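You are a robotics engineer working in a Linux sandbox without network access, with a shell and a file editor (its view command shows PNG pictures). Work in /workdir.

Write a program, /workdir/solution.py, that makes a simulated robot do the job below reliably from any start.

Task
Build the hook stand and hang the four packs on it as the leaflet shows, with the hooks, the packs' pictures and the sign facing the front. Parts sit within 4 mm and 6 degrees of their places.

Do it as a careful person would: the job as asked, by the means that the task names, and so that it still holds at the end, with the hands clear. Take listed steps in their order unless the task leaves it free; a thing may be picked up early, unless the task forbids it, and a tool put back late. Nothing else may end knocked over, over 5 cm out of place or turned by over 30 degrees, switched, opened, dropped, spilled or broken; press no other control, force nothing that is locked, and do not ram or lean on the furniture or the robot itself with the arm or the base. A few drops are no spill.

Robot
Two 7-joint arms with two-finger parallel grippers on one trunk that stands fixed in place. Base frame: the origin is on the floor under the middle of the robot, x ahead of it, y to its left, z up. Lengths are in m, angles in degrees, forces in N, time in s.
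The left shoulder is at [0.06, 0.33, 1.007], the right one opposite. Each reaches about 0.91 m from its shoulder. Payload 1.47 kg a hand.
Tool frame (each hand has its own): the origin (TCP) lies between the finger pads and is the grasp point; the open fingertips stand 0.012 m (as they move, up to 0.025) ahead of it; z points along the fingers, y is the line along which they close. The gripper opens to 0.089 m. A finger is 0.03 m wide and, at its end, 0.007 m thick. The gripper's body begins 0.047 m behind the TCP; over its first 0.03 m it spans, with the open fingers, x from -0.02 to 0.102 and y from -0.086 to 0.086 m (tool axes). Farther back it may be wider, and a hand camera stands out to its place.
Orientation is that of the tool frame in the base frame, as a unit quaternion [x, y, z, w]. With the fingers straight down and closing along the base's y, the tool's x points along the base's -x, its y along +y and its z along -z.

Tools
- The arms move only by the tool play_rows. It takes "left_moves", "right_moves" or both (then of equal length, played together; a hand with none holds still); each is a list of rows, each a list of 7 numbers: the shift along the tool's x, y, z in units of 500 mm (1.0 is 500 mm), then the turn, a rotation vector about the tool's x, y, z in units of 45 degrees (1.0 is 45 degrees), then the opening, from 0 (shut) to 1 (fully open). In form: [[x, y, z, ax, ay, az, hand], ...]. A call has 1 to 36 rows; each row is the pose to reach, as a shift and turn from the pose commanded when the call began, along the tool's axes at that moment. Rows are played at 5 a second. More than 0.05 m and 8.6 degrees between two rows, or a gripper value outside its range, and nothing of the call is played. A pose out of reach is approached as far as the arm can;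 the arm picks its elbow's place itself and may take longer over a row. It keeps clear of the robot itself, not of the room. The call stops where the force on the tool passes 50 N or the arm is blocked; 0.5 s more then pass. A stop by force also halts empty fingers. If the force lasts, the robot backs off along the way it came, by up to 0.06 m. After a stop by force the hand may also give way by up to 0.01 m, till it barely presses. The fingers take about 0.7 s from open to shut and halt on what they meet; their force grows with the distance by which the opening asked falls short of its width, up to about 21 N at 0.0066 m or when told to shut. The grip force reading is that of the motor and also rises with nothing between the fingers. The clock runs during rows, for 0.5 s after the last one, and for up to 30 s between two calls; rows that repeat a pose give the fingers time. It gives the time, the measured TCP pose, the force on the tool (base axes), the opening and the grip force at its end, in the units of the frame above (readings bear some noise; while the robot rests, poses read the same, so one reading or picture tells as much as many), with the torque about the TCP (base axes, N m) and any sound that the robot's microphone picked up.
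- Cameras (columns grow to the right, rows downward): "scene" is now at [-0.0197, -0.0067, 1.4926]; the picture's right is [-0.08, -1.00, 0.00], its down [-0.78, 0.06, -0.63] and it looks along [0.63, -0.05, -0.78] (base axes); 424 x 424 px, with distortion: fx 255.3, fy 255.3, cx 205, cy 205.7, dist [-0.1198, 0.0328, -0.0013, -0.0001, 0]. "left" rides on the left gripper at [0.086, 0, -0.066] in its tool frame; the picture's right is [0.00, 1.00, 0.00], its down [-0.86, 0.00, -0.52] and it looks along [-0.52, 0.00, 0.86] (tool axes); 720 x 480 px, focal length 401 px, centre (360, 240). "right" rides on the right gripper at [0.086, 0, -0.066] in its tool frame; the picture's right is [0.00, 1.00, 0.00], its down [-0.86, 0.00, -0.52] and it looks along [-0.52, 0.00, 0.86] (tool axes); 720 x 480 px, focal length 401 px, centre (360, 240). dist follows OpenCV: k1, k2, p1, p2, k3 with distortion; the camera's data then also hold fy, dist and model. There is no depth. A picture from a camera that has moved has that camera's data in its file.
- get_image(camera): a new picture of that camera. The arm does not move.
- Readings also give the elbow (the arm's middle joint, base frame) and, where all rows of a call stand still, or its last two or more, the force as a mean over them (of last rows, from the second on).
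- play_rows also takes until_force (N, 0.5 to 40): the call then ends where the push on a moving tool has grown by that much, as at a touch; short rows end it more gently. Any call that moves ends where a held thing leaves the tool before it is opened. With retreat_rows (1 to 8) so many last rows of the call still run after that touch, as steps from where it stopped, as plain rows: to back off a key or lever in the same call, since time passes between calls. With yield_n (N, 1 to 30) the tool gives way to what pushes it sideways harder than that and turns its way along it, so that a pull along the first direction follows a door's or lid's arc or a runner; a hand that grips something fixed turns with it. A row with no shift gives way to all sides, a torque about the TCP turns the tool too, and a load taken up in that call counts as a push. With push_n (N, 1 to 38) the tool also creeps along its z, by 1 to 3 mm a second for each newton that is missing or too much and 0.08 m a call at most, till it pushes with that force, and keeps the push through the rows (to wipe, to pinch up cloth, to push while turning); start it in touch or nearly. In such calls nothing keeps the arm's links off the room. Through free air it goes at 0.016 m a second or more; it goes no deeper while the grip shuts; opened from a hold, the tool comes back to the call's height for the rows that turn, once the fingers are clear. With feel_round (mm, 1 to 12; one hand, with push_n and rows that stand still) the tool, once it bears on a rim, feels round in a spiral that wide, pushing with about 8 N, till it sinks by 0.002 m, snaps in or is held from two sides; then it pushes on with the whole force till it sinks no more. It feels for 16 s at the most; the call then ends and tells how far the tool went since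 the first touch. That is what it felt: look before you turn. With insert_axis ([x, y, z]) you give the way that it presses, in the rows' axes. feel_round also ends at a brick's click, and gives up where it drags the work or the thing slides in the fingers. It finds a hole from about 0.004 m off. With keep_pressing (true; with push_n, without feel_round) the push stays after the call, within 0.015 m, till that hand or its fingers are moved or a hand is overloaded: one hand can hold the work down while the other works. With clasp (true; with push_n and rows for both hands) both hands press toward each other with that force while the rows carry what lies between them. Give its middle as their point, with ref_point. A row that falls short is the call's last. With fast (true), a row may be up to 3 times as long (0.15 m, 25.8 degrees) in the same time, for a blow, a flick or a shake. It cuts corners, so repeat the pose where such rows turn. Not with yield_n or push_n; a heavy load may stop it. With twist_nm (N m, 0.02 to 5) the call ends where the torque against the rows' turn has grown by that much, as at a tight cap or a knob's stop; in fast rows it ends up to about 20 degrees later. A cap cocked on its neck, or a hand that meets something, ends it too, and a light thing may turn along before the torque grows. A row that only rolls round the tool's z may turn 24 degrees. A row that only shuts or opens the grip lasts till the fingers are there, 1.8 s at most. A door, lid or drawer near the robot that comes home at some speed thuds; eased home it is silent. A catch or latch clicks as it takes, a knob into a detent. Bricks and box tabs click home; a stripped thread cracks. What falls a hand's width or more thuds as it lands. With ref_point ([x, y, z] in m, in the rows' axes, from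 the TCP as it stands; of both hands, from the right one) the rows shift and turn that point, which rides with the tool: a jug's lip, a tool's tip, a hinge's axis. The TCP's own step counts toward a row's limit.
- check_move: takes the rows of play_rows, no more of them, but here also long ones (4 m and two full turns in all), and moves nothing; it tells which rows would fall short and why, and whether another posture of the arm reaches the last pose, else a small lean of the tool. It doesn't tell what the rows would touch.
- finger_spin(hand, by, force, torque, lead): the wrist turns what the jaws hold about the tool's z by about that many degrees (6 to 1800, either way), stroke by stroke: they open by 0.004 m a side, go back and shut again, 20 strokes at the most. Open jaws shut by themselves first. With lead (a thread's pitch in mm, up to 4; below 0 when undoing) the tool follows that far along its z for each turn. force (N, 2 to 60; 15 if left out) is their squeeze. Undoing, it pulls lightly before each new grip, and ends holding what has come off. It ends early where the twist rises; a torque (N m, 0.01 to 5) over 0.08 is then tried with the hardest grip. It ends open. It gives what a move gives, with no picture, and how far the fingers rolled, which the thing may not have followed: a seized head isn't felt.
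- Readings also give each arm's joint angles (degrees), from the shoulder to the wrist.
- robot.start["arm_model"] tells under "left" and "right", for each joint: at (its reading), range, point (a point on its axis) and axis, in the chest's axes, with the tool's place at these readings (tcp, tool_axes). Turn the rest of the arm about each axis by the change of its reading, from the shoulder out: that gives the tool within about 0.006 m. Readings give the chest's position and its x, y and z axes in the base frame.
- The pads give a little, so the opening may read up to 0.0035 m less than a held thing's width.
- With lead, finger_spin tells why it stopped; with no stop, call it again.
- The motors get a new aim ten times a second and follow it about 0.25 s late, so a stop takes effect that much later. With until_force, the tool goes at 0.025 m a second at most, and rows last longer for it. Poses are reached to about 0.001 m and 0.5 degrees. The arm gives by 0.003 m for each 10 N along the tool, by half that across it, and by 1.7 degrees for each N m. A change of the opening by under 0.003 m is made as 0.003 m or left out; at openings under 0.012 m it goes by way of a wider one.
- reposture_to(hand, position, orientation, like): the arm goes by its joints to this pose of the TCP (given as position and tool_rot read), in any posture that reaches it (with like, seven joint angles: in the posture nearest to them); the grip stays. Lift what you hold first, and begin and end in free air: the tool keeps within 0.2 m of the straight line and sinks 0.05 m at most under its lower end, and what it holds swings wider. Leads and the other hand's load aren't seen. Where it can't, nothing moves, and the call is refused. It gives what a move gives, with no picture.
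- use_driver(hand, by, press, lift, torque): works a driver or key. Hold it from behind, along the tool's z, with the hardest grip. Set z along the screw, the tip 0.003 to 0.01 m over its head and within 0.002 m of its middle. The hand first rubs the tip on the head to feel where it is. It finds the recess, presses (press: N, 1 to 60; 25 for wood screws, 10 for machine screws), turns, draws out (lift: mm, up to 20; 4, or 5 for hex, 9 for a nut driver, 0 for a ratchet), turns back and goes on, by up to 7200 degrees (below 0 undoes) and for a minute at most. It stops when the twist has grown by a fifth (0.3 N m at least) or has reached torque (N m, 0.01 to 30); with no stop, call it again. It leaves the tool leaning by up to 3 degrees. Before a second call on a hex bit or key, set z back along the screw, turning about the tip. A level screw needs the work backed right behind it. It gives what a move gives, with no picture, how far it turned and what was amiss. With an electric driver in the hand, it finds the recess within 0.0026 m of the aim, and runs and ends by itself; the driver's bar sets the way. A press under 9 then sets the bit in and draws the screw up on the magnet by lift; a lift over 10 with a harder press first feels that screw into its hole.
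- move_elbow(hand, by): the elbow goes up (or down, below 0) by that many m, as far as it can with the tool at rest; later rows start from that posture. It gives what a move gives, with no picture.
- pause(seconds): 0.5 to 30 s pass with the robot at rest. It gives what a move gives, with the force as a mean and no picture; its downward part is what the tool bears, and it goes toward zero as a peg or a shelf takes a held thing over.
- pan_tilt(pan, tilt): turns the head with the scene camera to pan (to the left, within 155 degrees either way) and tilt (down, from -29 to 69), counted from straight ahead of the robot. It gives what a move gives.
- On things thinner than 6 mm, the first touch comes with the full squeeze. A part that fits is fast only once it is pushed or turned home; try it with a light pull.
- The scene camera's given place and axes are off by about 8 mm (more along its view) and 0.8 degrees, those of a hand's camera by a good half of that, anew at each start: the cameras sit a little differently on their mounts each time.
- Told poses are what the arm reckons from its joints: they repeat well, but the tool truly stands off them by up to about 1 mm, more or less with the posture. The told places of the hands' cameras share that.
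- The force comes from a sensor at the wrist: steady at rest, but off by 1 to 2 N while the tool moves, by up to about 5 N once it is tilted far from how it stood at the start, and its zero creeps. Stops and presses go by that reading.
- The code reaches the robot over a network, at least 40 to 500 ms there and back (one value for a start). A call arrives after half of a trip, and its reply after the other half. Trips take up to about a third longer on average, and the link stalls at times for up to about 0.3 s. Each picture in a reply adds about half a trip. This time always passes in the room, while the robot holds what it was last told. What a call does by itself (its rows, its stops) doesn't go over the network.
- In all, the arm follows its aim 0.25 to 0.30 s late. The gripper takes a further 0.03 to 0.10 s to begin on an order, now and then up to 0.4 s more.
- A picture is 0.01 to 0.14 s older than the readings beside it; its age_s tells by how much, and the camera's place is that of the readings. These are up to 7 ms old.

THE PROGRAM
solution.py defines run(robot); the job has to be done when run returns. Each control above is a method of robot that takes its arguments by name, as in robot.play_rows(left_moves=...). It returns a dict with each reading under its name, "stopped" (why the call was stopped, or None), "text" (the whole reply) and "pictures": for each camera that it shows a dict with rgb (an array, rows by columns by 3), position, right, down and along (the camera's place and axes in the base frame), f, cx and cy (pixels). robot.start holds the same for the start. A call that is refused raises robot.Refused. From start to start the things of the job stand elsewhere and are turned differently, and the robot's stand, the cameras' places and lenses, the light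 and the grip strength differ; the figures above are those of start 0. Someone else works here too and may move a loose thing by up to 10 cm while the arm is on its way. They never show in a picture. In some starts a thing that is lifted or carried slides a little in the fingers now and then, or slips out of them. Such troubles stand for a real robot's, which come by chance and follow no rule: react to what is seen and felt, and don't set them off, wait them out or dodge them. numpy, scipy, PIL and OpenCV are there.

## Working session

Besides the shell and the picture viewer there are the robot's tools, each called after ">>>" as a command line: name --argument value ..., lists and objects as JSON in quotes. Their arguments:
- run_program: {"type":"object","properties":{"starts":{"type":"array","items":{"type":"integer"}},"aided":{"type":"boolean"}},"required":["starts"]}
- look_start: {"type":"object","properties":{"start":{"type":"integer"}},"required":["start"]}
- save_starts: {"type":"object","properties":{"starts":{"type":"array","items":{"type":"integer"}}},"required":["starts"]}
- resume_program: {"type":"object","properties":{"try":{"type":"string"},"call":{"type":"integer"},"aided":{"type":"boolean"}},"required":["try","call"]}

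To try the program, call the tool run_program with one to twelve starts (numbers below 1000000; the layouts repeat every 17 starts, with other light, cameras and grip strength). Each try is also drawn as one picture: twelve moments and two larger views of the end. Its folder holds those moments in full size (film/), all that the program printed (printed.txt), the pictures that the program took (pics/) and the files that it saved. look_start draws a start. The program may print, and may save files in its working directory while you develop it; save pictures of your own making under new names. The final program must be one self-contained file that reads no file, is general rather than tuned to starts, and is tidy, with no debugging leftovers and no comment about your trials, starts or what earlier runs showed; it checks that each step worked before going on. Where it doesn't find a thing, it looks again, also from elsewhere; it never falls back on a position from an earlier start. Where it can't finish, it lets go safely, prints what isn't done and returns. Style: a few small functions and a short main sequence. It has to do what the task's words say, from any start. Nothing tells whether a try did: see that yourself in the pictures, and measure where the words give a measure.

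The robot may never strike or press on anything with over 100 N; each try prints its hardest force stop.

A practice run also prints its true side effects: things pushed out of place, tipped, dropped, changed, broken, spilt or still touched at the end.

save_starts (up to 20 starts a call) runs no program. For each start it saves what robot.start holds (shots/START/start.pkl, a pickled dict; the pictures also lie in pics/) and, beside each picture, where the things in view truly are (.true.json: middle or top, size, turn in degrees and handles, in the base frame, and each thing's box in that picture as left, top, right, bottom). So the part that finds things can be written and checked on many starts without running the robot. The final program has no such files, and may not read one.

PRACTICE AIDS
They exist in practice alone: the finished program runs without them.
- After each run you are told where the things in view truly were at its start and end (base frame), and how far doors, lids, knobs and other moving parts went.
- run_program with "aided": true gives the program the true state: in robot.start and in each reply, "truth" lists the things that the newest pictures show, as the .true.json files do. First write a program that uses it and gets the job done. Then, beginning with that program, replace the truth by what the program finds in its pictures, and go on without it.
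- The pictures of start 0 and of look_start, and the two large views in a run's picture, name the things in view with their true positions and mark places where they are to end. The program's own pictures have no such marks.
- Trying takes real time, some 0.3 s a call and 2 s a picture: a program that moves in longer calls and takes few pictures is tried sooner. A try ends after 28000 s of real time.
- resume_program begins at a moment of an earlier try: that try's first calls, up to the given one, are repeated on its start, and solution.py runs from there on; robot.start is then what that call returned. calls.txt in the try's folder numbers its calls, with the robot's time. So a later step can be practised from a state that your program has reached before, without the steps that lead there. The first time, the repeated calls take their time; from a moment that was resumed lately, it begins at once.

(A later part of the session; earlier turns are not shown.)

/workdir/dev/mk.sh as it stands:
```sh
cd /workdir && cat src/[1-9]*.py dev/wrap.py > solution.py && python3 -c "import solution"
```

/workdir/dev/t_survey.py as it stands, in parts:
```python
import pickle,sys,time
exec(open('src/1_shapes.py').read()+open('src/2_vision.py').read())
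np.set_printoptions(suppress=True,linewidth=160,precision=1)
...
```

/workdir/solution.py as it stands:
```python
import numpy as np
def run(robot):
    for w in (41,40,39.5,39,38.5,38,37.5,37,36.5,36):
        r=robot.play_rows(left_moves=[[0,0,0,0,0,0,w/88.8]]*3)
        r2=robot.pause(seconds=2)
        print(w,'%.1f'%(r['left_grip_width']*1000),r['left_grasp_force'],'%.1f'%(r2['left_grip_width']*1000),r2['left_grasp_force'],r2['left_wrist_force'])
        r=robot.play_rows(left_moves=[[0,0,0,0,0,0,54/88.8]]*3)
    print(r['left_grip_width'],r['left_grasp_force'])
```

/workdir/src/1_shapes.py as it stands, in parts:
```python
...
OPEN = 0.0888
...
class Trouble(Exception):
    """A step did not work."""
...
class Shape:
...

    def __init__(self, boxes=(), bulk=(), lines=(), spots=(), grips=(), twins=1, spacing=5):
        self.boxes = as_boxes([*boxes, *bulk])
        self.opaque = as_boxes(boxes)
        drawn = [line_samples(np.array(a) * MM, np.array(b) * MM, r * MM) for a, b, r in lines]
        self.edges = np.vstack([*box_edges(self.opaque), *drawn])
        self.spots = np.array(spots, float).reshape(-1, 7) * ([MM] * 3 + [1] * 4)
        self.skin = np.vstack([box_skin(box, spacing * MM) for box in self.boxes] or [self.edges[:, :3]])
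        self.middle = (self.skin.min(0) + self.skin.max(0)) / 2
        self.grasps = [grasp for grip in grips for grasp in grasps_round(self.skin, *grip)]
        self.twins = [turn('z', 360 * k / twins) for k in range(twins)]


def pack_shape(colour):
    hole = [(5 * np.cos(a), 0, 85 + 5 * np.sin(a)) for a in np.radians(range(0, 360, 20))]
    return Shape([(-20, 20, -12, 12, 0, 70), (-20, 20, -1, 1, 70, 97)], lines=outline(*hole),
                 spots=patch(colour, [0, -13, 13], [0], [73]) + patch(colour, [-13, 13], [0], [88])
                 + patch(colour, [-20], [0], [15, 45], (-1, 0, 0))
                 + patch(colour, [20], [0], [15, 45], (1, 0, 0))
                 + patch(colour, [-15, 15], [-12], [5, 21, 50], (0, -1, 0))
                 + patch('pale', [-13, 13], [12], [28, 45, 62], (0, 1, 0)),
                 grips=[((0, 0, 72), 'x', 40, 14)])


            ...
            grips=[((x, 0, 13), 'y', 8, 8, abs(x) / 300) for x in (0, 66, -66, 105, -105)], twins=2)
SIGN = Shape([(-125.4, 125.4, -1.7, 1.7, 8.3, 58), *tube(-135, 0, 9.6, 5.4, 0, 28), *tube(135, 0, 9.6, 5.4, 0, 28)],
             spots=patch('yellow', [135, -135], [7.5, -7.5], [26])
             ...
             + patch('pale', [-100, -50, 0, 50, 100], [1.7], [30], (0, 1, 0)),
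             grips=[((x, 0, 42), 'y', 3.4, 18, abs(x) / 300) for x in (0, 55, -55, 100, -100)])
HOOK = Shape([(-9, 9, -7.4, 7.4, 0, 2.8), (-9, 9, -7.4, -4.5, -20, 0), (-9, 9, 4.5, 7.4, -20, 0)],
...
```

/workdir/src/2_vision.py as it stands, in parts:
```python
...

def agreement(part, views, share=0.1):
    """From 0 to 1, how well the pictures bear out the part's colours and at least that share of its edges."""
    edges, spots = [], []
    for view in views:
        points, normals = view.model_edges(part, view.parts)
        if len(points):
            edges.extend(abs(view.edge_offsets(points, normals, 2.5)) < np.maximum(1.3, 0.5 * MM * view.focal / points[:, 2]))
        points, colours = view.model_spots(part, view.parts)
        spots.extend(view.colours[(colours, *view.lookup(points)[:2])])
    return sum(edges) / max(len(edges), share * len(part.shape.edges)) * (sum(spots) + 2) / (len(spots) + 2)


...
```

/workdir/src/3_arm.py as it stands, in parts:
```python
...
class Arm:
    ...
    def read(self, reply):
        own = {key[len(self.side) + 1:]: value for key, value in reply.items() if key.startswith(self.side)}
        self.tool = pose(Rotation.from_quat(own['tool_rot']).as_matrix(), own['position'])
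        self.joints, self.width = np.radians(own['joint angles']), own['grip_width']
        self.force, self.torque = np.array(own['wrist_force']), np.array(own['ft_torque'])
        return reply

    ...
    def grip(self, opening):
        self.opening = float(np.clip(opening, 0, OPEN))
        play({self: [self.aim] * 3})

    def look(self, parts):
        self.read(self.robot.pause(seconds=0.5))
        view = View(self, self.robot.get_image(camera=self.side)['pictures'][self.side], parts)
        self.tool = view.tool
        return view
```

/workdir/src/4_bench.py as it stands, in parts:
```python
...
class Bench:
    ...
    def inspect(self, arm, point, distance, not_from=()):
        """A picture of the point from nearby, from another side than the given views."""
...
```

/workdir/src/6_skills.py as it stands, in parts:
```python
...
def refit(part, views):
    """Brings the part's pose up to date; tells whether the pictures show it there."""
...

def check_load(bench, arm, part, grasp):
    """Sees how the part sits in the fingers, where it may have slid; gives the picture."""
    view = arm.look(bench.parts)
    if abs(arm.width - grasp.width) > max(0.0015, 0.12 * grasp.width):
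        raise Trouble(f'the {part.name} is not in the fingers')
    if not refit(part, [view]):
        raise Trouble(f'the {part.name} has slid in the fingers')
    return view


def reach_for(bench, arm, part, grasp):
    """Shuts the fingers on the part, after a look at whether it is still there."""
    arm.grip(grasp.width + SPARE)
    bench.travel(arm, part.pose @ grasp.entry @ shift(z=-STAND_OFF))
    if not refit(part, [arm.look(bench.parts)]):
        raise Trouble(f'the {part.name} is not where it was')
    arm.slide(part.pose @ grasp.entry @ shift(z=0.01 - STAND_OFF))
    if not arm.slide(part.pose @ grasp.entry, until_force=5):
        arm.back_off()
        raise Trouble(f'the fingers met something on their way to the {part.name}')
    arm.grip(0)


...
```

View /workdir/tmp/b.png

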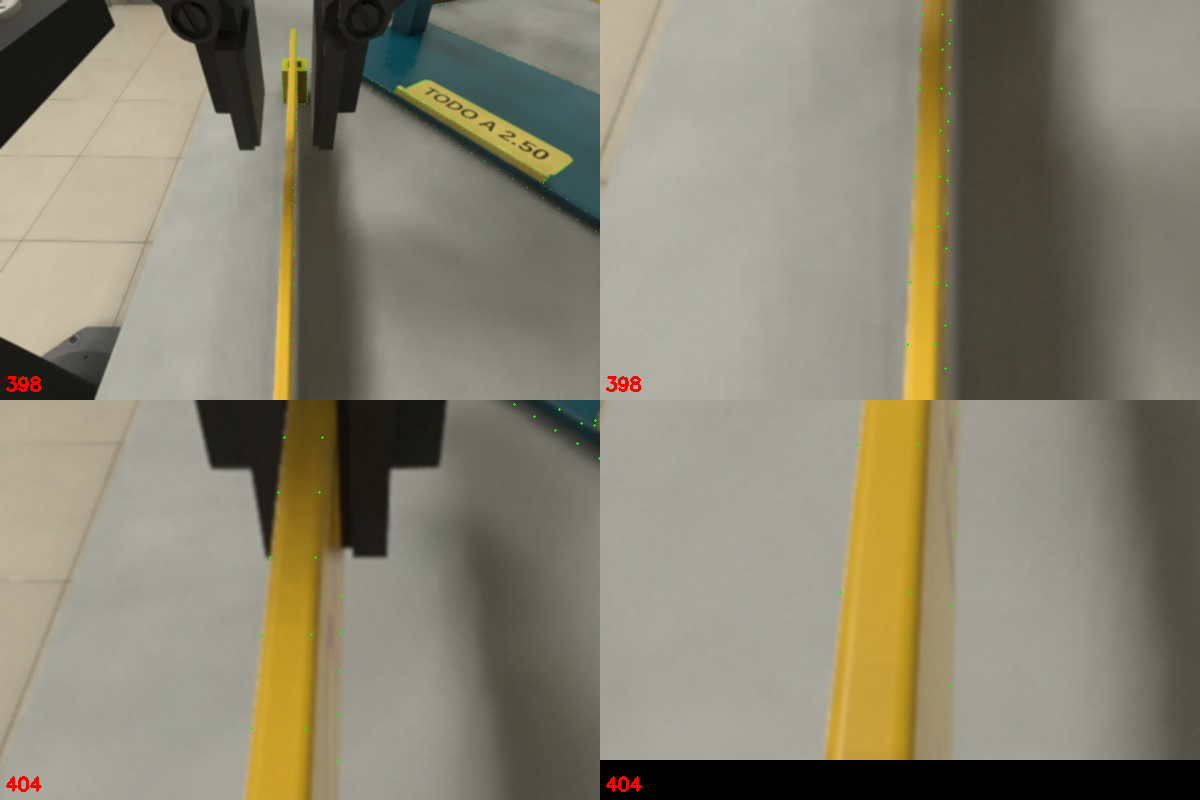

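View /workdir/tmp/a.png

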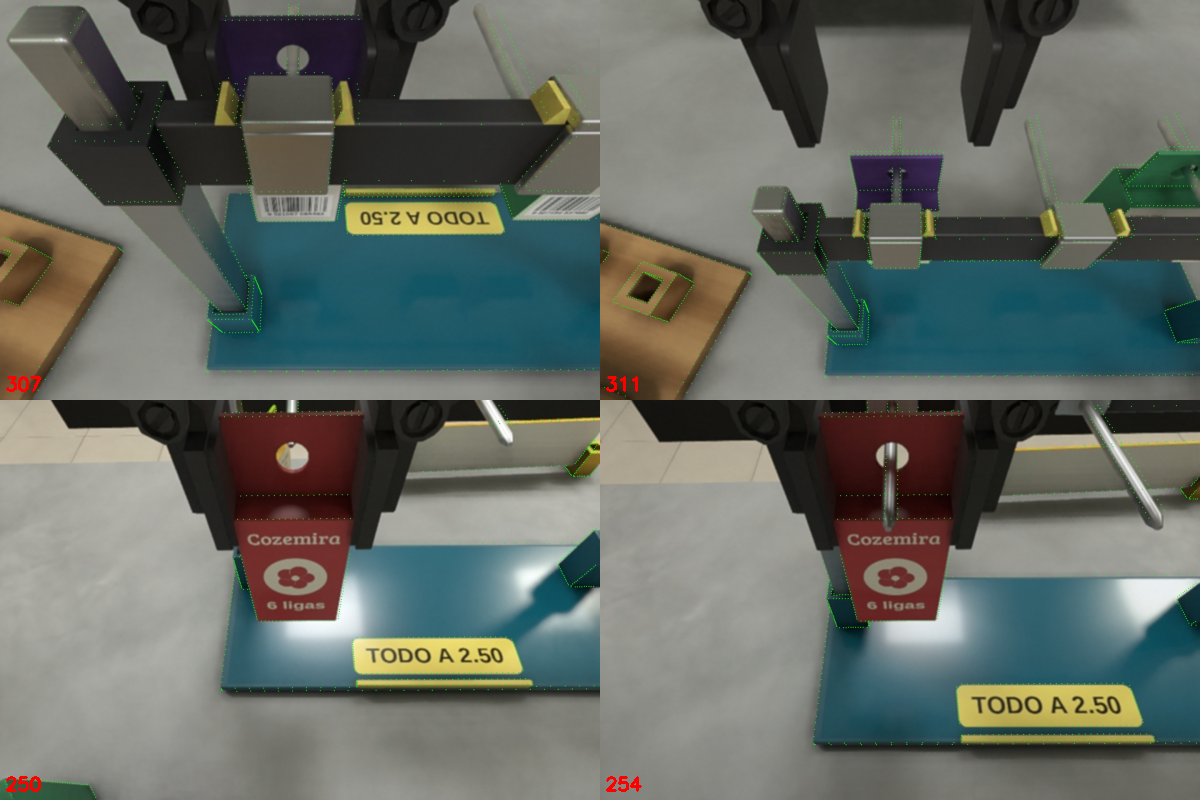

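```bash
cd /workdir; ls runs/014_start1/pics | wc -l; ls runs/014_start1/pics | tail -8; awk '{n[$4]++; t[$4]+=$2-p; p=$2} END{for(k in n) print k,n[k],t[k]}' runs/014_start1/calls.txt; nproc; ls -l --time-style=full-iso runs/014_start1/v*.pkl | awk '{print $7,$9}' | sed -n '1p;10p;20p;30p;40p;$p'; grep -v '^ *$' runs/014_start1/printed.txt | cut -c1-150 | sed -n '20,75p'
```

```text
196
439_left.json
439_left.png
444_left.json
444_left.png
450_left.json
450_left.png
452_scene.json
452_scene.png
pan_tilt 1 1.6
get_image 95 27.7
reposture_to 83 226.5
pause 94 119.9
play_rows 133 288.4
2
01:16:49.994167338 runs/014_start1/v004.pkl
01:17:44.320849879 runs/014_start1/v032.pkl
01:19:03.324352370 runs/014_start1/v084.pkl
01:19:55.564579439 runs/014_start1/v125.pkl
01:20:47.441976009 runs/014_start1/v164.pkl
01:26:38.958049708 runs/014_start1/v404.pkl
#74 PLAN post 2 left w 10 at [ -0.   -1.2 192.8] tilt 10 cam [-0.   1.   0.2] cost 0.0 cpu 26
  v78 fit post 2 moved [ 0.1 -0.2 -0.1][-0.3 -0.  -0.1] agree 0.93 err [-0.2  0.7  0.4] yaw 0.0 tilt 0.3/0 
  #80 play_rows left {'until_force': 5} f [0.2 0.1 0.2] w 24.0 T [-2.  3.  0.]  
  #82 play_rows left {'until_force': 10} f [ 0.3  0.  -0.5] w 10.0 T [-1.  5.  0.]  
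  v84 fit post 2* moved [0.1 1.6 0.1][ 0.5 -0.   0. ] agree 0.89 err [-0.5  0.3  0.5] yaw 0.3 tilt 0.2/0 
  v89 fit post 2* moved [ 0.  -0.1 -0.5][-0.1 -0.   0. ] agree 0.93 err [-0.2  0.4  0.1] yaw -0.4 tilt 0.2/0 
  v89 fit base moved [-0.1 -0.1  0.1][-0.   0.   0.2] agree 0.82 err [-0.5  0.7  0.3] yaw 0.7 tilt 0.0/0 
  #90 play_rows left {'until_force': 10} f [ 0.1  0.1 -0.6] w 10.0 T [-2.  2.  0.]  
  v92 fit post 2* moved [ 0.1 -0.   0. ][-0. -0.  0.] agree 0.95 err [-0.4 -0.1 -0.1] yaw -0.4 tilt 0.2/0 
  v92 fit base moved [ 0.2 -0.1  0.3][-0.  -0.  -0.1] agree 0.85 err [-0.4  0.5  0.7] yaw 0.6 tilt 0.1/0 
  #94 play_rows left {'until_force': 5} f [ 0.1 -0.1  2. ] w 10.0 T [1. 6. 1.]  
  v96 fit post 2* moved [-0.   0.3  0.6][ 0.1  0.  -0. ] agree 0.94 err [-0.9 -0.1  0.4] yaw -0.4 tilt 0.1/0 
  misfit post 2 0.4 [-0.2 -0.1 -0.3]
  v100 fit post 2 moved [-0.1 -0.1 -0.1][-0.3  0.  -0.1] agree 0.95 err [-0.6  0.2  0.3] yaw 0.5 tilt 0.4/0 
#100 PLAN post 1 left w 10 at [ -0.   -2.3 192.4] tilt 20 cam [-0.   0.9  0.3] cost 0.0 cpu 28
  v105 fit post 1 moved [-0.1  0.1 -0. ][-0.2  0.1  0.7] agree 0.95 err [-0.1  0.4  0.5] yaw 0.9 tilt 0.2/0 
  #107 play_rows left {'until_force': 5} f [ 0.2 -0.1  0.4] w 24.0 T [0. 5. 1.]  
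  #109 play_rows left {'until_force': 10} f [ 0.3  0.  -0.4] w 10.0 T [-2.  6. -1.]  
  v111 fit post 1* moved [0.  1.5 0.5][ 0.6  0.  -0. ] agree 0.75 err [-0.9  0.4  0.7] yaw 0.7 tilt 0.3/0 
  v114 fit post 1* moved [-0.1  0.2  0.2][0. 0. 0.] agree 0.74 err [-0.2  0.1  1.4] yaw 0.6 tilt 0.2/0 
  v114 fit base moved [ 0.1 -0.3  0. ][ 0.  -0.   0.3] agree 0.81 err [-0.6  0.2  0.7] yaw 0.8 tilt 0.1/0 
  #115 play_rows left {'until_force': 10} f [-0.2 -0.2 -0.3] w 10.0 T [ 6. -4.  1.]  
  v117 fit post 1* moved [-0.1 -0.1  0.1][-0.  0.  0.] agree 0.75 err [0.6 0.8 0.8] yaw 0.6 tilt 0.2/0 
  v117 fit base moved [-0.1  0.3  0. ][ 0.  -0.  -0.1] agree 0.73 err [-0.5  0.4  0.7] yaw 0.7 tilt 0.1/0 
  #119 play_rows left {'until_force': 5} f [-0.8 -0.3  2.8] w 10.0 T [5. 4. 0.]  
  v121 fit post 1* moved [0.3 0.8 0.1][ 0.3 -0.1  0. ] agree 0.74 err [-0.2 -0.2  1.2] yaw 0.6 tilt 0.2/0 
  misfit post 1 1.2 [0.9 0.3 0.5]
  v125 fit post 1 moved [ 0.1 -0.3 -0. ][-0.2 -0.1  0.1] agree 0.84 err [ 0.9 -0.2  1.2] yaw 0.6 tilt 0.1/0 
  v131 fit post 1 moved [ 0.5 -0.4 -0.5][-0.2 -0.1 -0.6] agree 0.67 err [ 0.7 -0.4  0.7] yaw 0.0 tilt 0.3/0 
  v137 fit post 2 moved [0.2 1.3 0.1][ 0.4  0.1 -0.3] agree 0.75 err [0.1 0.2 0.4] yaw 0.2 tilt 0.2/0 
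#137 PLAN cross bar left w 8 at [-68.9   0.   29.5] tilt -10 cam [-1.   0.  -0.2] cost 0.2 cpu 30
  v142 fit cross bar moved [-0.   0.  -0.1][ 0.  0. -0.] agree 0.73 err [-0.2  0.3  0.3] yaw -0.1 tilt 0.0/0 
  #144 play_rows left {'until_force': 5} f [-0.1  0.   0.2] w 21.3 T [ 1. -3.  0.]  
  #146 play_rows left {'until_force': 10} f [-0.1 -0.3 -0.9] w 8.1 T [13.  1. -1.]  
  v148 fit cross bar* moved [-0.  -0.   0.7][ 0.1 -0.2  0.1] agree 0.80 err [-1.1 -0.3  0.3] yaw -0.1 tilt 0.2/0 
  v153 fit cross bar* moved [-0. -0. -0.][ 0.  0. -0.] agree 0.79 err [-0.9 -0.1  0.4] yaw -0.5 tilt 0.1/0 
  v153 fit post 1 moved [0. 0. 0.][ 0.  0. -0.] agree 0.00 err [ 0.7 -0.4  0.7] yaw 0.0 tilt 0.3/0 UNSEEN
  v153 fit post 2 moved [-0.3  0.4 -0. ][0.1 0.  0.3] agree 0.68 err [0.1 0.5 0.4] yaw 0.5 tilt 0.3/0 
  #154 play_rows left {'until_force': 10} f [-0.2 -0.3 -0.8] w 8.1 T [12.  2.  0.]  
  v156 fit cross bar* moved [ 0.  0. -0.][0. 0. 0.] agree 0.82 err [-0.8  0.3  0.6] yaw -0.5 tilt 0.1/0 
  v156 fit post 1 moved [0. 0. 0.][ 0.  0. -0.] agree 0.00 err [ 0.7 -0.4  0.7] yaw 0.0 tilt 0.3/0 UNSEEN
  v156 fit post 2 moved [-0.  -0.2 -0. ][0.2 0.1 0. ] agree 0.76 err [-0.3  0.1  0.4] yaw 0.5 tilt 0.5/0 
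  #158 play_rows left {'until_force': 5} f [-0.4 -0.3  1. ] w 8.1 T [16.  1.  0.] stopped in row 16 (left hand): the force on the tool changed by as m
  v160 fit cross bar* moved [ 0. -0.  0.][ 0. -0. -0.] agree 0.84 err [-0.4  0.4  1. ] yaw -0.5 tilt 0.1/0 
  misfit cross bar 2.1 [-0.1 -0.9  1.3]
  v164 fit cross bar moved [-0.1  0.3 -0.3][0.  0.2 0. ] agree 0.79 err [-0.2 -0.4  0.7] yaw -0.4 tilt 0.0/0 
#164 PLAN hook 1 left w 15 at [-0.  0. 14.] tilt -0 cam [-1.  0. -0.] cost 0.0 cpu 32
  v170 fit hook 1 moved [ 0.2  0.5 -0. ][ 0.2 -0.1 -0.4] agree 0.74 err [-0.2  0.8  0.7] yaw -0.3 tilt 2.2/2 
  #172 play_rows left {'until_force': 5} f [-0.1  0.   0.5] w 29.2 T [ 0. -3.  0.]  
  #174 play_rows left {'until_force': 10} f [-0.1 -0.1  0.1] w 14.9 T [ 1. -1. -1.]  
  v176 fit hook 1* moved [ 0.  -0.1 -0.1][-0.1  0.4 -0. ] agree 0.89 err [0.  0.5 0.5] yaw -0.4 tilt 2.0/1 
  v181 fit hook 1* moved [-0.1  0.   0.1][ 0.   0.3 -0.1] agree 0.89 err [-1.   0.2  0.2] yaw -0.7 tilt 0.2/1 
  v181 fit cross bar moved [-0.2 -0.2 -0.3][-0.1 -0.1 -0. ] agree 0.94 err [-0.5 -0.4  0.4] yaw -0.5 tilt 0.1/0 
  #182 play_rows left {'until_force': 10} f [-0.3 -0.1  0.1] w 14.9 T [ 1. -5.  0.]  
  v184 fit hook 1* moved [-0.1 -0.   0.1][ 0.  -0.3 -0. ] agree 0.87 err [-0.6  0.1  0.1] yaw -0.7 tilt 0.1/1 
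  v184 fit cross bar moved [0.2 0.3 0.2][-0.  0.  0.] agree 0.90 err [-0.1 -0.3  0.6] yaw -0.5 tilt 0.1/0 
```

```bash
cd /workdir && python3 - <<'E'
import re
def sub(f,a,b):
    s=open(f).read(); assert s.count(a)==1,(f,a,s.count(a)); open(f,'w').write(s.replace(a,b))
f='src/1_shapes.py'
sub(f,"twins=1, spacing=5):\n        self.boxes","twins=1, spacing=5, squeeze=OPEN):\n        self.squeeze = squeeze\n        self.boxes")
sub(f,"grips=[((0, 0, 72), 'x', 40, 14)])","grips=[((0, 0, 72), 'x', 40, 14)], squeeze=0.003)")
sub(f,"(-125.4, 125.4, -1.7, 1.7, 8.3, 58)","(-125.4, 125.4, -2, 2, 8.3, 58)")
sub(f,"'y', 3.4, 18","'y', 4, 18")
f='src/2_vision.py'
sub(f,"def agreement(part, views, share=0.1):","def agreement(part, views, share=0.0):")
sub(f,"max(len(edges), share * len(part.shape.edges))","max(len(edges), share * len(part.shape.edges), 25)")
f='src/6_skills.py'
sub(f,"    arm.grip(0)\n","    arm.grip(grasp.width - part.shape.squeeze)\n")
sub(f,"""    if not refit(part, [arm.look(bench.parts)]):
        raise Trouble(f'the {part.name} did not stay""","""    if not confirm(bench, arm, part):
        raise Trouble(f'the {part.name} did not stay""")
sub(f,"def check_load(",'''def confirm(bench, arm, part):
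    """Whether the part is where it is thought to be, as seen from here or else from other sides."""
    views = [arm.look(bench.parts)]
    while not refit(part, views[-1:]):
        if len(views) > 2:
            return False
        views.append(bench.inspect(arm, part.middle, 0.2, views))
    return True


def check_load(''')
E
cat > dev/sub.py <<'E'
def sub(f,a,b):
    import glob
    f=glob.glob(f'/workdir/src/{f}_*.py')[0] if isinstance(f,int) else f
    s=open(f).read(); assert s.count(a)==1,(f,a,s.count(a)); open(f,'w').write(s.replace(a,b))
E
cat > dev/res.sh <<'E'
cd /workdir; for d in runs/$1*; do echo "== $d"; grep -h 'trying\|RESULT\|^END\|Trouble\|Error\|REFUSED\|^TOW \|not done\|Not done' $d/printed.txt | grep -v raise | cut -c1-250; done
E
sh dev/mk.sh
```

```text
(no output)
```

>>> run_program --starts '[10,11,12,13,14,15,16,19,21,22]' --aided true

```text
start 10: the program ran to its end; ended at 84 s after 38 calls; force stops 0; side effects: none; picture: runs/016_start10/film.png
truly, at the start (base frame, m): stand base middle [0.684, -0.01, 0.765], turned 126.0 degrees; stand post middle [0.672, 0.454, 0.853], turned -61.0 degrees; stand post middle [0.716, 0.376, 0.853], turned -61.0 degrees; cross bar middle [0.475, 0.053, 0.753], turned -93.0 degrees; display hook middle [0.567, 0.427, 0.78], turned -61.0 degrees; display hook middle [0.591, 0.385, 0.78], turned -61.0 degrees; display hook middle [0.614, 0.343, 0.78], turned -61.0 degrees; display hook middle [0.638, 0.301, 0.78], turned -61.0 degrees; hair tie pack middle [0.399, -0.205, 0.788], turned -49.0 degrees; dental floss pack middle [0.708, -0.246, 0.788], turned -95.0 degrees; plaster pack middle [0.514, -0.214, 0.788], turned -86.0 degrees; lip balm pack middle [0.672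, -0.313, 0.788], turned -94.0 degrees; offer sign middle [0.421, 0.078, 0.769], turned -93.0 degrees
truly, at the end (base frame, m): stand base middle [0.651, 0.078, 0.765], turned 125.0 degrees; stand post middle [0.672, 0.454, 0.853], turned -61.0 degrees; stand post middle [0.716, 0.376, 0.853], turned -61.0 degrees; cross bar middle [0.475, 0.053, 0.753], turned -93.0 degrees; display hook middle [0.567, 0.427, 0.78], turned -61.0 degrees; display hook middle [0.591, 0.385, 0.78], turned -61.0 degrees; display hook middle [0.614, 0.343, 0.78], turned -61.0 degrees; display hook middle [0.638, 0.301, 0.78], turned -61.0 degrees; hair tie pack middle [0.399, -0.205, 0.788], turned -49.0 degrees; dental floss pack middle [0.708, -0.246, 0.788], turned -95.0 degrees; plaster pack middle [0.514, -0.214, 0.788], turned -86.0 degrees; lip balm pack middle [0.672, -0.313, 0.788], turned -94.0 degrees; offer sign middle [0.421, 0.078, 0.769], turned -93.0 degrees; leaflet middle [0.931, 0.075, 1.013], turned -90.0 degrees

start 11: the program ran to its end; ended at 578 s after 403 calls; force stops 0; side effects: none; picture: runs/016_start11/film.png
truly, at the start (base frame, m): stand base middle [0.575, -0.044, 0.765], turned -98.0 degrees; stand post middle [0.673, 0.314, 0.853], turned -90.0 degrees; stand post middle [0.674, 0.224, 0.853], turned -90.0 degrees; cross bar middle [0.444, 0.025, 0.753], turned -91.0 degrees; display hook middle [0.568, 0.341, 0.78], turned -90.0 degrees; display hook middle [0.568, 0.293, 0.78], turned -90.0 degrees; display hook middle [0.569, 0.245, 0.78], turned -90.0 degrees; display hook middle [0.569, 0.197, 0.78], turned -90.0 degrees; hair tie pack middle [0.457, -0.39, 0.788], turned -101.0 degrees; dental floss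 pack middle [0.572, -0.29, 0.788], turned 130.0 degrees; plaster pack middle [0.407, -0.261, 0.788], turned -135.0 degrees; lip balm pack middle [0.635, -0.297, 0.788], turned -83.0 degrees; offer sign middle [0.374, 0.022, 0.769], turned -85.0 degrees; parts board middle [0.614, 0.269, 0.765], turned -90.0 degrees
truly, at the end (base frame, m): stand base middle [0.567, -0.036, 0.765], turned -93.0 degrees; stand post middle [0.604, 0.097, 0.849], turned -93.0 degrees; stand post middle [0.588, -0.173, 0.849], turned -93.0 degrees; cross bar middle [0.596, -0.037, 0.921], turned -93.0 degrees; display hook middle [0.56, -0.135, 0.919], turned -93.0 degrees; display hook middle [0.563, -0.069, 0.919], turned -93.0 degrees; display hook middle [0.567, -0.002, 0.919], turned -93.0 degrees; display hook middle [0.571, 0.063, 0.919], turned -93.0 degrees; hair tie pack middle [0.565, 0.064, 0.874], turned -94.0 degrees; dental floss pack middle [0.558, -0.001, 0.874], turned -92.0 degrees; plaster pack middle [0.558, -0.068, 0.874], turned -94.0 degrees; lip balm pack middle [0.553, -0.133, 0.874], turned -93.0 degrees; offer sign middle [0.595, -0.038, 0.959], turned -93.0 degrees

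start 12: the program ran to its end; ended at 828 s after 428 calls; force stops 0; side effects: none; picture: runs/016_start12/film.png
truly, at the start (base frame, m): stand base middle [0.695, -0.008, 0.765], turned -175.0 degrees; stand post middle [0.691, 0.401, 0.853], turned -62.0 degrees; stand post middle [0.733, 0.322, 0.853], turned -62.0 degrees; cross bar middle [0.441, 0.002, 0.753], turned -90.0 degrees; display hook middle [0.585, 0.375, 0.78], turned -62.0 degrees; display hook middle [0.608, 0.333, 0.78], turned -62.0 degrees; display hook middle [0.63, 0.291, 0.78], turned -62.0 degrees; display hook middle [0.653, 0.248, 0.78], turned -62.0 degrees; hair tie pack middle [0.504, -0.272, 0.788], turned -102.0 degrees; dental floss pack middle [0.572, -0.163, 0.788], turned -82.0 degrees; plaster pack middle [0.66, -0.295, 0.788], turned -118.0 degrees; lip balm pack middle [0.799, -0.328, 0.788], turned 38.0 degrees; offer sign middle [0.487, 0.039, 0.769], turned 86.0 degrees
truly, at the end (base frame, m): stand base middle [0.628, 0.07, 0.765], turned 152.0 degrees; stand post middle [0.735, -0.019, 0.849], turned -27.0 degrees; stand post middle [0.495, 0.106, 0.849], turned -28.0 degrees; cross bar middle [0.615, 0.044, 0.921], turned -27.0 degrees; display hook middle [0.542, 0.116, 0.919], turned 153.0 degrees; display hook middle [0.601, 0.086, 0.919], turned 153.0 degrees; display hook middle [0.659, 0.056, 0.919], turned 153.0 degrees; display hook middle [0.718, 0.026, 0.919], turned 153.0 degrees; hair tie pack middle [0.504, -0.272, 0.788], turned -102.0 degrees; dental floss pack middle [0.663, 0.063, 0.874], turned 153.0 degrees; plaster pack middle [0.605, 0.093, 0.874], turned 153.0 degrees; lip balm pack middle [0.547, 0.124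, 0.874], turned 151.0 degrees; offer sign middle [0.691, -0.201, 0.769], turned -150.0 degrees

start 13: the program ran to its end; ended at 133 s after 73 calls; force stops 0; side effects: none; picture: runs/016_start13/film.png
truly, at the start (base frame, m): stand base middle [0.739, -0.115, 0.765], turned -90.0 degrees; stand post middle [0.679, 0.297, 0.853], turned -66.0 degrees; stand post middle [0.716, 0.215, 0.853], turned -66.0 degrees; cross bar middle [0.546, -0.114, 0.753], turned -103.0 degrees; display hook middle [0.572, 0.279, 0.78], turned -66.0 degrees; display hook middle [0.592, 0.235, 0.78], turned -66.0 degrees; display hook middle [0.611, 0.192, 0.78], turned -66.0 degrees; display hook middle [0.63, 0.148, 0.78], turned -66.0 degrees; hair tie pack middle [0.654, -0.346, 0.788], turned -85.0 degrees; dental floss pack middle [0.601, -0.355, 0.788], turned -90.0 degrees; plaster pack middle [0.535, -0.311, 0.788], turned -117.0 degrees; lip balm pack middle [0.715, -0.332, 0.788], turned -50.0 degrees; offer sign middle [0.453, -0.153, 0.769], turned -82.0 degrees; parts board middle [0.643, 0.232, 0.765], turned -66.0 degrees
truly, at the end (base frame, m): stand base middle [0.739, -0.115, 0.765], turned -90.0 degrees; stand post middle [0.679, 0.297, 0.853], turned -66.0 degrees; stand post middle [0.716, 0.215, 0.853], turned -66.0 degrees; cross bar middle [0.421, 0.099, 0.753], turned -91.0 degrees; display hook middle [0.572, 0.279, 0.78], turned -66.0 degrees; display hook middle [0.592, 0.235, 0.78], turned -66.0 degrees; display hook middle [0.611, 0.192, 0.78], turned -66.0 degrees; display hook middle [0.63, 0.148, 0.78], turned -66.0 degrees; hair tie pack middle [0.654, -0.346, 0.788], turned -85.0 degrees; dental floss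 pack middle [0.601, -0.355, 0.788], turned -90.0 degrees; plaster pack middle [0.535, -0.311, 0.788], turned -117.0 degrees; lip balm pack middle [0.715, -0.332, 0.788], turned -50.0 degrees; offer sign middle [0.435, -0.407, 0.769], turned 90.0 degrees; parts board middle [0.643, 0.232, 0.765], turned -66.0 degrees

start 14: the program ran to its end; ended at 454 s after 318 calls; force stops 0; side effects: hk pack1 is still touched; picture: runs/016_start14/film.png
truly, at the start (base frame, m): stand base middle [0.688, 0.024, 0.765], turned -32.0 degrees; stand post middle [0.652, 0.407, 0.853], turned -58.0 degrees; stand post middle [0.699, 0.33, 0.853], turned -58.0 degrees; cross bar middle [0.46, -0.028, 0.753], turned -88.0 degrees; display hook middle [0.548, 0.375, 0.78], turned -58.0 degrees; display hook middle [0.573, 0.334, 0.78], turned -58.0 degrees; display hook middle [0.598, 0.293, 0.78], turned -58.0 degrees; display hook middle [0.623, 0.252, 0.78], turned -58.0 degrees; hair tie pack middle [0.421, -0.334, 0.788], turned -54.0 degrees; dental floss pack middle [0.578, -0.234, 0.788], turned -124.0 degrees; plaster pack middle [0.551, -0.311, 0.788], turned -87.0 degrees; lip balm pack middle [0.685, -0.283, 0.788], turned -88.0 degrees; offer sign middle [0.399, 0.167, 0.769], turned 85.0 degrees; parts board middle [0.624, 0.337, 0.765], turned -58.0 degrees
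truly, at the end (base frame, m): stand base middle [0.62, 0.06, 0.765], turned -27.0 degrees; stand post middle [0.512, 0.147, 0.849], turned -27.0 degrees; stand post middle [0.754, 0.026, 0.849], turned -26.0 degrees; cross bar middle [0.633, 0.086, 0.921], turned -26.0 degrees; display hook middle [0.709, 0.015, 0.919], turned -26.0 degrees; display hook middle [0.65, 0.044, 0.92], turned -26.0 degrees; display hook middle [0.591, 0.073, 0.92], turned -26.0 degrees; display hook middle [0.53, 0.104, 0.92], turned -26.0 degrees; hair tie pack middle [0.528, 0.098, 0.875], turned -29.0 degrees; dental floss pack middle [0.589, 0.067, 0.881], turned -27.0 degrees; plaster pack middle [0.551, -0.311, 0.788], turned -87.0 degrees; lip balm pack middle [0.685, -0.283, 0.788], turned -88.0 degrees; offer sign middle [0.399, 0.167, 0.769], turned 85.0 degrees; parts board middle [0.626, 0.338, 0.765], turned -59.0 degrees; leaflet middle [0.93, 0.015, 1.013], turned -90.0 degrees

start 15: the program ran to its end; ended at 148 s after 90 calls; force stops 0; side effects: hk bar is still touched; picture: runs/016_start15/film.png
truly, at the start (base frame, m): stand base middle [0.761, 0.05, 0.765], turned 37.0 degrees; stand post middle [0.726, 0.385, 0.853], turned -87.0 degrees; stand post middle [0.73, 0.295, 0.853], turned -87.0 degrees; cross bar middle [0.541, 0.07, 0.753], turned -85.0 degrees; display hook middle [0.619, 0.407, 0.78], turned -87.0 degrees; display hook middle [0.622, 0.359, 0.78], turned -87.0 degrees; display hook middle [0.624, 0.311, 0.78], turned -87.0 degrees; display hook middle [0.626, 0.263, 0.78], turned -87.0 degrees; hair tie pack middle [0.559, -0.412, 0.788], turned 96.0 degrees; dental floss pack middle [0.727, -0.26, 0.788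], turned -77.0 degrees; plaster pack middle [0.676, -0.325, 0.788], turned -82.0 degrees; lip balm pack middle [0.719, -0.409, 0.788], turned -120.0 degrees; offer sign middle [0.45, 0.093, 0.769], turned -76.0 degrees
truly, at the end (base frame, m): stand base middle [0.761, 0.05, 0.765], turned 37.0 degrees; stand post middle [0.726, 0.385, 0.853], turned -87.0 degrees; stand post middle [0.73, 0.295, 0.853], turned -87.0 degrees; cross bar middle [0.499, 0.28, 0.753], turned -90.0 degrees; display hook middle [0.626, 0.263, 0.78], turned -87.0 degrees; hair tie pack middle [0.559, -0.412, 0.788], turned 96.0 degrees; dental floss pack middle [0.727, -0.26, 0.788], turned -77.0 degrees; plaster pack middle [0.676, -0.325, 0.788], turned -82.0 degrees; lip balm pack middle [0.719, -0.409, 0.788], turned -120.0 degrees; offer sign middle [0.45, 0.093, 0.769], turned -76.0 degrees; parts board middle [0.668, 0.337, 0.765], turned -87.0 degrees

start 16: the program ran to its end; ended at 760 s after 460 calls; force stops 0; side effects: hk sign is still touched; picture: runs/016_start16/film.png
truly, at the start (base frame, m): stand base middle [0.71, 0.088, 0.765], turned -74.0 degrees; stand post middle [0.805, 0.441, 0.853], turned -94.0 degrees; stand post middle [0.799, 0.351, 0.853], turned -94.0 degrees; cross bar middle [0.574, 0.127, 0.753], turned -92.0 degrees; display hook middle [0.702, 0.474, 0.78], turned -94.0 degrees; display hook middle [0.699, 0.426, 0.78], turned -94.0 degrees; display hook middle [0.696, 0.378, 0.78], turned -94.0 degrees; display hook middle [0.693, 0.33, 0.78], turned -94.0 degrees; hair tie pack middle [0.715, -0.319, 0.788], turned 59.0 degrees; dental floss pack middle [0.666, -0.194, 0.788], turned -64.0 degrees;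 plaster pack middle [0.566, -0.145, 0.788], turned -133.0 degrees; lip balm pack middle [0.763, -0.203, 0.788], turned -92.0 degrees; offer sign middle [0.483, 0.007, 0.769], turned 97.0 degrees
truly, at the end (base frame, m): stand base middle [0.637, 0.136, 0.765], turned -52.0 degrees; stand post middle [0.576, 0.261, 0.849], turned -52.0 degrees; stand post middle [0.744, 0.05, 0.849], turned -142.0 degrees; cross bar middle [0.661, 0.156, 0.921], turned -52.0 degrees; display hook middle [0.699, 0.059, 0.92], turned -52.0 degrees; display hook middle [0.658, 0.11, 0.92], turned -52.0 degrees; display hook middle [0.617, 0.162, 0.92], turned -52.0 degrees; display hook middle [0.575, 0.214, 0.92], turned -52.0 degrees; hair tie pack middle [0.57, 0.209, 0.875], turned -51.0 degrees; dental floss pack middle [0.612, 0.157, 0.875], turned -50.0 degrees; plaster pack middle [0.653, 0.107, 0.875], turned -52.0 degrees; lip balm pack middle [0.695, 0.054, 0.875], turned -52.0 degrees; offer sign middle [0.66, 0.156, 0.959], turned -52.0 degrees; parts board middle [0.743, 0.399, 0.765], turned -94.0 degrees; leaflet middle [1.034, 0.1, 1.013], turned -90.0 degrees

start 19: the program ran to its end; ended at 559 s after 392 calls; force stops 0; side effects: hk pack0 is still touched; picture: runs/016_start19/film.png
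truly, at the start (base frame, m): stand base middle [0.665, 0.017, 0.765], turned -106.0 degrees; stand post middle [0.748, 0.406, 0.853], turned -66.0 degrees; stand post middle [0.785, 0.324, 0.853], turned -66.0 degrees; cross bar middle [0.523, -0.024, 0.753], turned 91.0 degrees; display hook middle [0.641, 0.387, 0.78], turned -66.0 degrees; display hook middle [0.661, 0.344, 0.78], turned -66.0 degrees; display hook middle [0.68, 0.3, 0.78], turned -66.0 degrees; display hook middle [0.7, 0.256, 0.78], turned -66.0 degrees; hair tie pack middle [0.493, -0.312, 0.788], turned -42.0 degrees; dental floss pack middle [0.776, -0.227, 0.788], turned -76.0 degrees; plaster pack middle [0.543, -0.207, 0.788], turned -134.0 degrees; lip balm pack middle [0.622, -0.29, 0.788], turned -68.0 degrees; offer sign middle [0.446, 0.047, 0.769], turned 80.0 degrees
truly, at the end (base frame, m): stand base middle [0.584, 0.016, 0.765], turned -106.0 degrees; stand post middle [0.649, 0.138, 0.849], turned -106.0 degrees; stand post middle [0.575, -0.122, 0.849], turned -106.0 degrees; cross bar middle [0.611, 0.008, 0.921], turned 74.0 degrees; display hook middle [0.555, -0.078, 0.918], turned -106.0 degrees; display hook middle [0.573, -0.017, 0.918], turned -106.0 degrees; display hook middle [0.591, 0.047, 0.918], turned -106.0 degrees; display hook middle [0.609, 0.111, 0.918], turned -106.0 degrees; hair tie pack middle [0.449, -0.309, 0.975], turned -42.0 degrees; dental floss pack middle [0.584, 0.049, 0.873], turned -106.0 degrees; plaster pack middle [0.565, -0.014, 0.873], turned -106.0 degrees; lip balm pack middle [0.55, -0.077, 0.873], turned -106.0 degrees; offer sign middle [0.446, 0.047, 0.769], turned 80.0 degrees

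start 21: the program ran to its end; ended at 716 s after 472 calls; force stops 0; side effects: none; picture: runs/016_start21/film.png
truly, at the start (base frame, m): stand base middle [0.754, -0.1, 0.765], turned 105.0 degrees; stand post middle [0.572, 0.316, 0.853], turned -90.0 degrees; stand post middle [0.573, 0.226, 0.853], turned -90.0 degrees; cross bar middle [0.544, -0.12, 0.753], turned -78.0 degrees; display hook middle [0.467, 0.342, 0.78], turned -90.0 degrees; display hook middle [0.467, 0.294, 0.78], turned -90.0 degrees; display hook middle [0.467, 0.246, 0.78], turned -90.0 degrees; display hook middle [0.468, 0.198, 0.78], turned -90.0 degrees; hair tie pack middle [0.594, -0.38, 0.788], turned 106.0 degrees; dental floss pack middle [0.613, -0.27, 0.788], turned -97.0 degrees; plaster pack middle [0.543, -0.332, 0.788], turned -69.0 degrees; lip balm pack middle [0.736, -0.363, 0.788], turned -69.0 degrees; offer sign middle [0.379, -0.015, 0.769], turned -94.0 degrees; parts board middle [0.513, 0.27, 0.765], turned -90.0 degrees; leaflet middle [0.934, -0.05, 1.013], turned -90.0 degrees
truly, at the end (base frame, m): stand base middle [0.546, -0.065, 0.765], turned 104.0 degrees; stand post middle [0.551, -0.203, 0.849], turned -76.0 degrees; stand post middle [0.484, 0.058, 0.849], turned -76.0 degrees; cross bar middle [0.518, -0.072, 0.921], turned -76.0 degrees; display hook middle [0.523, 0.031, 0.919], turned 104.0 degrees; display hook middle [0.539, -0.033, 0.919], turned 104.0 degrees; display hook middle [0.556, -0.097, 0.919], turned 104.0 degrees; display hook middle [0.572, -0.16, 0.919], turned 104.0 degrees; hair tie pack middle [0.582, -0.156, 0.874], turned 105.0 degrees; dental floss pack middle [0.566, -0.094, 0.874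], turned 104.0 degrees; plaster pack middle [0.551, -0.03, 0.874], turned 104.0 degrees; lip balm pack middle [0.533, 0.033, 0.874], turned 104.0 degrees; offer sign middle [0.518, -0.072, 0.959], turned 104.0 degrees

start 22: the program ran to its end; ended at 345 s after 183 calls; force stops 0; side effects: hk post0 is still touched; picture: runs/016_start22/film.png
truly, at the start (base frame, m): stand base middle [0.744, -0.132, 0.765], turned 99.0 degrees; stand post middle [0.754, 0.279, 0.853], turned -66.0 degrees; stand post middle [0.791, 0.197, 0.853], turned -66.0 degrees; cross bar middle [0.575, -0.186, 0.753], turned -84.0 degrees; display hook middle [0.646, 0.26, 0.78], turned -66.0 degrees; display hook middle [0.666, 0.216, 0.78], turned -66.0 degrees; display hook middle [0.686, 0.172, 0.78], turned -66.0 degrees; display hook middle [0.706, 0.129, 0.78], turned -66.0 degrees; hair tie pack middle [0.733, -0.49, 0.788], turned -50.0 degrees; dental floss pack middle [0.681, -0.363, 0.788], turned -106.0 degrees; plaster pack middle [0.562, -0.383, 0.788], turned -87.0 degrees; lip balm pack middle [0.791, -0.385, 0.788], turned -105.0 degrees; offer sign middle [0.487, -0.107, 0.769], turned 80.0 degrees
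truly, at the end (base frame, m): stand base middle [0.559, -0.101, 0.765], turned 97.0 degrees; stand post middle [0.753, 0.278, 0.903], turned -66.0 degrees; stand post middle [0.513, 0.029, 0.849], turned -83.0 degrees; cross bar middle [0.65, -0.533, 0.753], turned -30.0 degrees; hair tie pack middle [0.733, -0.49, 0.788], turned -50.0 degrees; dental floss pack middle [0.681, -0.363, 0.788], turned -106.0 degrees; plaster pack middle [0.562, -0.383, 0.788], turned -87.0 degrees; lip balm pack middle [0.791, -0.385, 0.788], turned -105.0 degrees; offer sign middle [0.471, -0.442, 0.769], turned 90.0 degrees; parts board middle [0.717, 0.213, 0.765], turned -66.0 degrees
```

```bash
cd /workdir; sh dev/res.sh 016
```

```text
== runs/016_start10
TOW [(-0.135, array([612.4, -14.2]), 97)] []
<run_path>.Trouble: the base is not where it was
RESULT BAD post 342,-254,4/-6/0 post 72,-254,4/-6/0 bar 80,129,-168/-38/0 hook 289,-117,-140/174/1 hook 223,-117,-140/174/1 hook 157,-117,-140/174/1 hook 91,-117,-140/174/1 pack 12,377,-88/-174/0 pack -265,147,-88/140/0 pack -194,288,-88/149/0 pack -
END calls 36 real 142 cpu 27
== runs/016_start11
TOW [(-0.135, array([566.5, -28.6]), -93)] []
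RESULT BAD post 0,-1,0/0/0 post 1,-1,0/0/0 bar -1,-1,0/0/2 hook 0,-1,-1/0/5 hook -1,-2,-1/0/5 hook 0,-2,-1/0/5 hook 0,-1,-1/0/5 pack -1,0,-2/-1/1 pack -1,-3,-2/1/2 pack -1,1,-2/-1/2 pack -1,0,-2/0/1 sign 0,-2,0/0/2
END calls 401 real 615 cpu 47
== runs/016_start12
TOW [(0.135, array([630.2,  81.1]), 152)] ['sign', 'cross bar']
trying again: no grasp takes the red pack toward its place
trying again: no grasp takes the red pack toward its place
trying again: no grasp takes the red pack toward its place
trying again: no grasp takes the red pack toward its place
<run_path>.Trouble: the red pack is not in its place
RESULT BAD post -1,0,0/1/1 post 0,0,0/0/0 bar 0,-1,0/1/2 hook -1,-2,-1/1/5 hook -1,-1,-1/1/5 hook -2,-1,-1/1/5 hook -1,-1,-1/1/5 pack 51,369,-88/106/0 pack -1,-2,-2/1/0 pack -2,-2,-2/1/2 pack -2,-2,-2/-1/2 sign -181,181,-190/58/0
END calls 426 real 1879 cpu 1125
== runs/016_start13
TOW [(0.135, array([674.9, -97.2]), -117), (-0.135, array([589.3, -95.7]), -83), (0.135, array([527. , -75.1]), -109)] ['sign', 'cross bar']
<run_path>.Trouble: the right arm was stopped: stopped (right hand): the held thing left the tool; the commanded pose is now the measured one
RESULT BAD post -195,-53,4/24/0 post -465,-53,4/24/0 bar -214,-348,-168/-1/0 hook -164,-108,-140/24/1 hook -230,-108,-140/24/1 hook -296,-108,-140/24/1 hook -362,-108,-140/24/1 pack 330,-77,-88/5/0 pack 273,-130,-88/0/0 pack 163,-196,-88/-27/0 pack 1
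END calls 71 real 196 cpu 27
== runs/016_start14
TOW [(-0.135, array([615.8,  60.7]), -27)] ['cross bar']
trying again: the green pack has slid in the fingers
<run_path>.Trouble: the green pack has slid in the fingers
RESULT BAD post -1,0,0/0/0 post 0,0,0/1/0 bar 0,-1,0/1/0 hook -1,0,0/1/3 hook 1,-1,0/1/3 hook 1,0,0/1/3 hook 1,0,-1/1/3 pack 0,1,-1/-2/1 pack 2,0,5/0/1 pack 71,-355,-88/-60/0 pack 113,-270,-88/-61/0 sign -246,-33,-190/112/0
END calls 316 real 517 cpu 47
== runs/016_start15
TOW [(-0.135, array([661.9, -70. ]), 50), (0.135, array([609.7, -29.7]), 76)] ['cross bar']
<run_path>.Trouble: the cross bar does not go home
RESULT BAD post 258,184,4/-34/0 post -12,184,4/-34/0 bar -71,311,-168/53/0 hook 119,252,-140/-124/1 hook 53,252,-140/-124/1 hook -13,252,-140/-124/1 hook -79,252,-140/-124/1 pack -340,-239,-88/59/0 pack -181,-219,-88/-114/0 pack -327,-240,-88/-119/0 
END calls 88 real 224 cpu 30
== runs/016_start16
TOW [(-0.135, array([629.7, 136.7]), -51)] ['cross bar']
trying again: the sign does not go home
<run_path>.Trouble: the sign does not go home
RESULT OK post -1,0,0/0/0 post -1,0,0/0/0 bar -1,1,0/0/0 hook -1,1,0/0/3 hook 0,1,0/0/3 hook 0,1,0/0/3 hook 0,1,0/0/3 pack 0,1,-1/1/1 pack 1,2,-1/2/1 pack 0,2,-1/0/1 pack 1,2,-1/0/1 sign -1,0,0/0/0
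END calls 458 real 846 cpu 65
== runs/016_start19
TOW [(0.135, array([616.8,   7.7]), -124), (-0.135, array([574.3,  17.2]), -106)] ['cross bar']
  REFUSED reposture_to it found no way there; nothing moved
RESULT BAD post 0,-1,0/0/1 post 0,-1,0/0/1 bar 0,-2,0/0/4 hook 1,-1,-2/0/6 hook 1,-1,-2/0/7 hook 2,-1,-2/0/7 hook -1,-2,-2/0/7 pack 449,-33,99/64/0 pack 1,-1,-3/0/1 pack 1,-2,-3/0/1 pack 0,1,-3/0/1 sign 8,-171,-190/-174/0
END calls 389 real 620 cpu 62
== runs/016_start21
TOW [(0.135, array([595.5, -12.6]), 134), (-0.135, array([541.5, -58.9]), 106)] ['cross bar']
RESULT BAD post 0,-1,0/0/0 post 0,-1,0/0/0 bar 0,-1,0/0/2 hook 1,-1,-1/0/4 hook 0,-1,-1/0/4 hook 0,-1,-1/0/4 hook 0,-1,-1/0/4 pack 2,-4,-2/1/1 pack 0,-4,-2/0/1 pack 0,-6,-2/0/1 pack -1,-4,-2/0/1 sign 0,-1,0/0/2
END calls 470 real 756 cpu 72
== runs/016_start22
TOW [(-0.135, array([ 647., -126.]), 61), (0.135, array([559.4, -93.8]), 98)] ['sign', 'cross bar']
  REFUSED reposture_to it found no way there; nothing moved
RESULT BAD post 270,0,0/0/0 post 0,0,0/0/0 bar -440,-68,-168/53/0 hook 309,-173,-140/-163/2 hook 243,-173,-140/-163/2 hook 177,-173,-140/-163/2 hook 111,-173,-140/-163/2 pack -308,-117,-88/-147/0 pack -242,-81,-88/157/0 pack -313,39,-88/176/0 pack -4
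END calls 180 real 386 cpu 36
```

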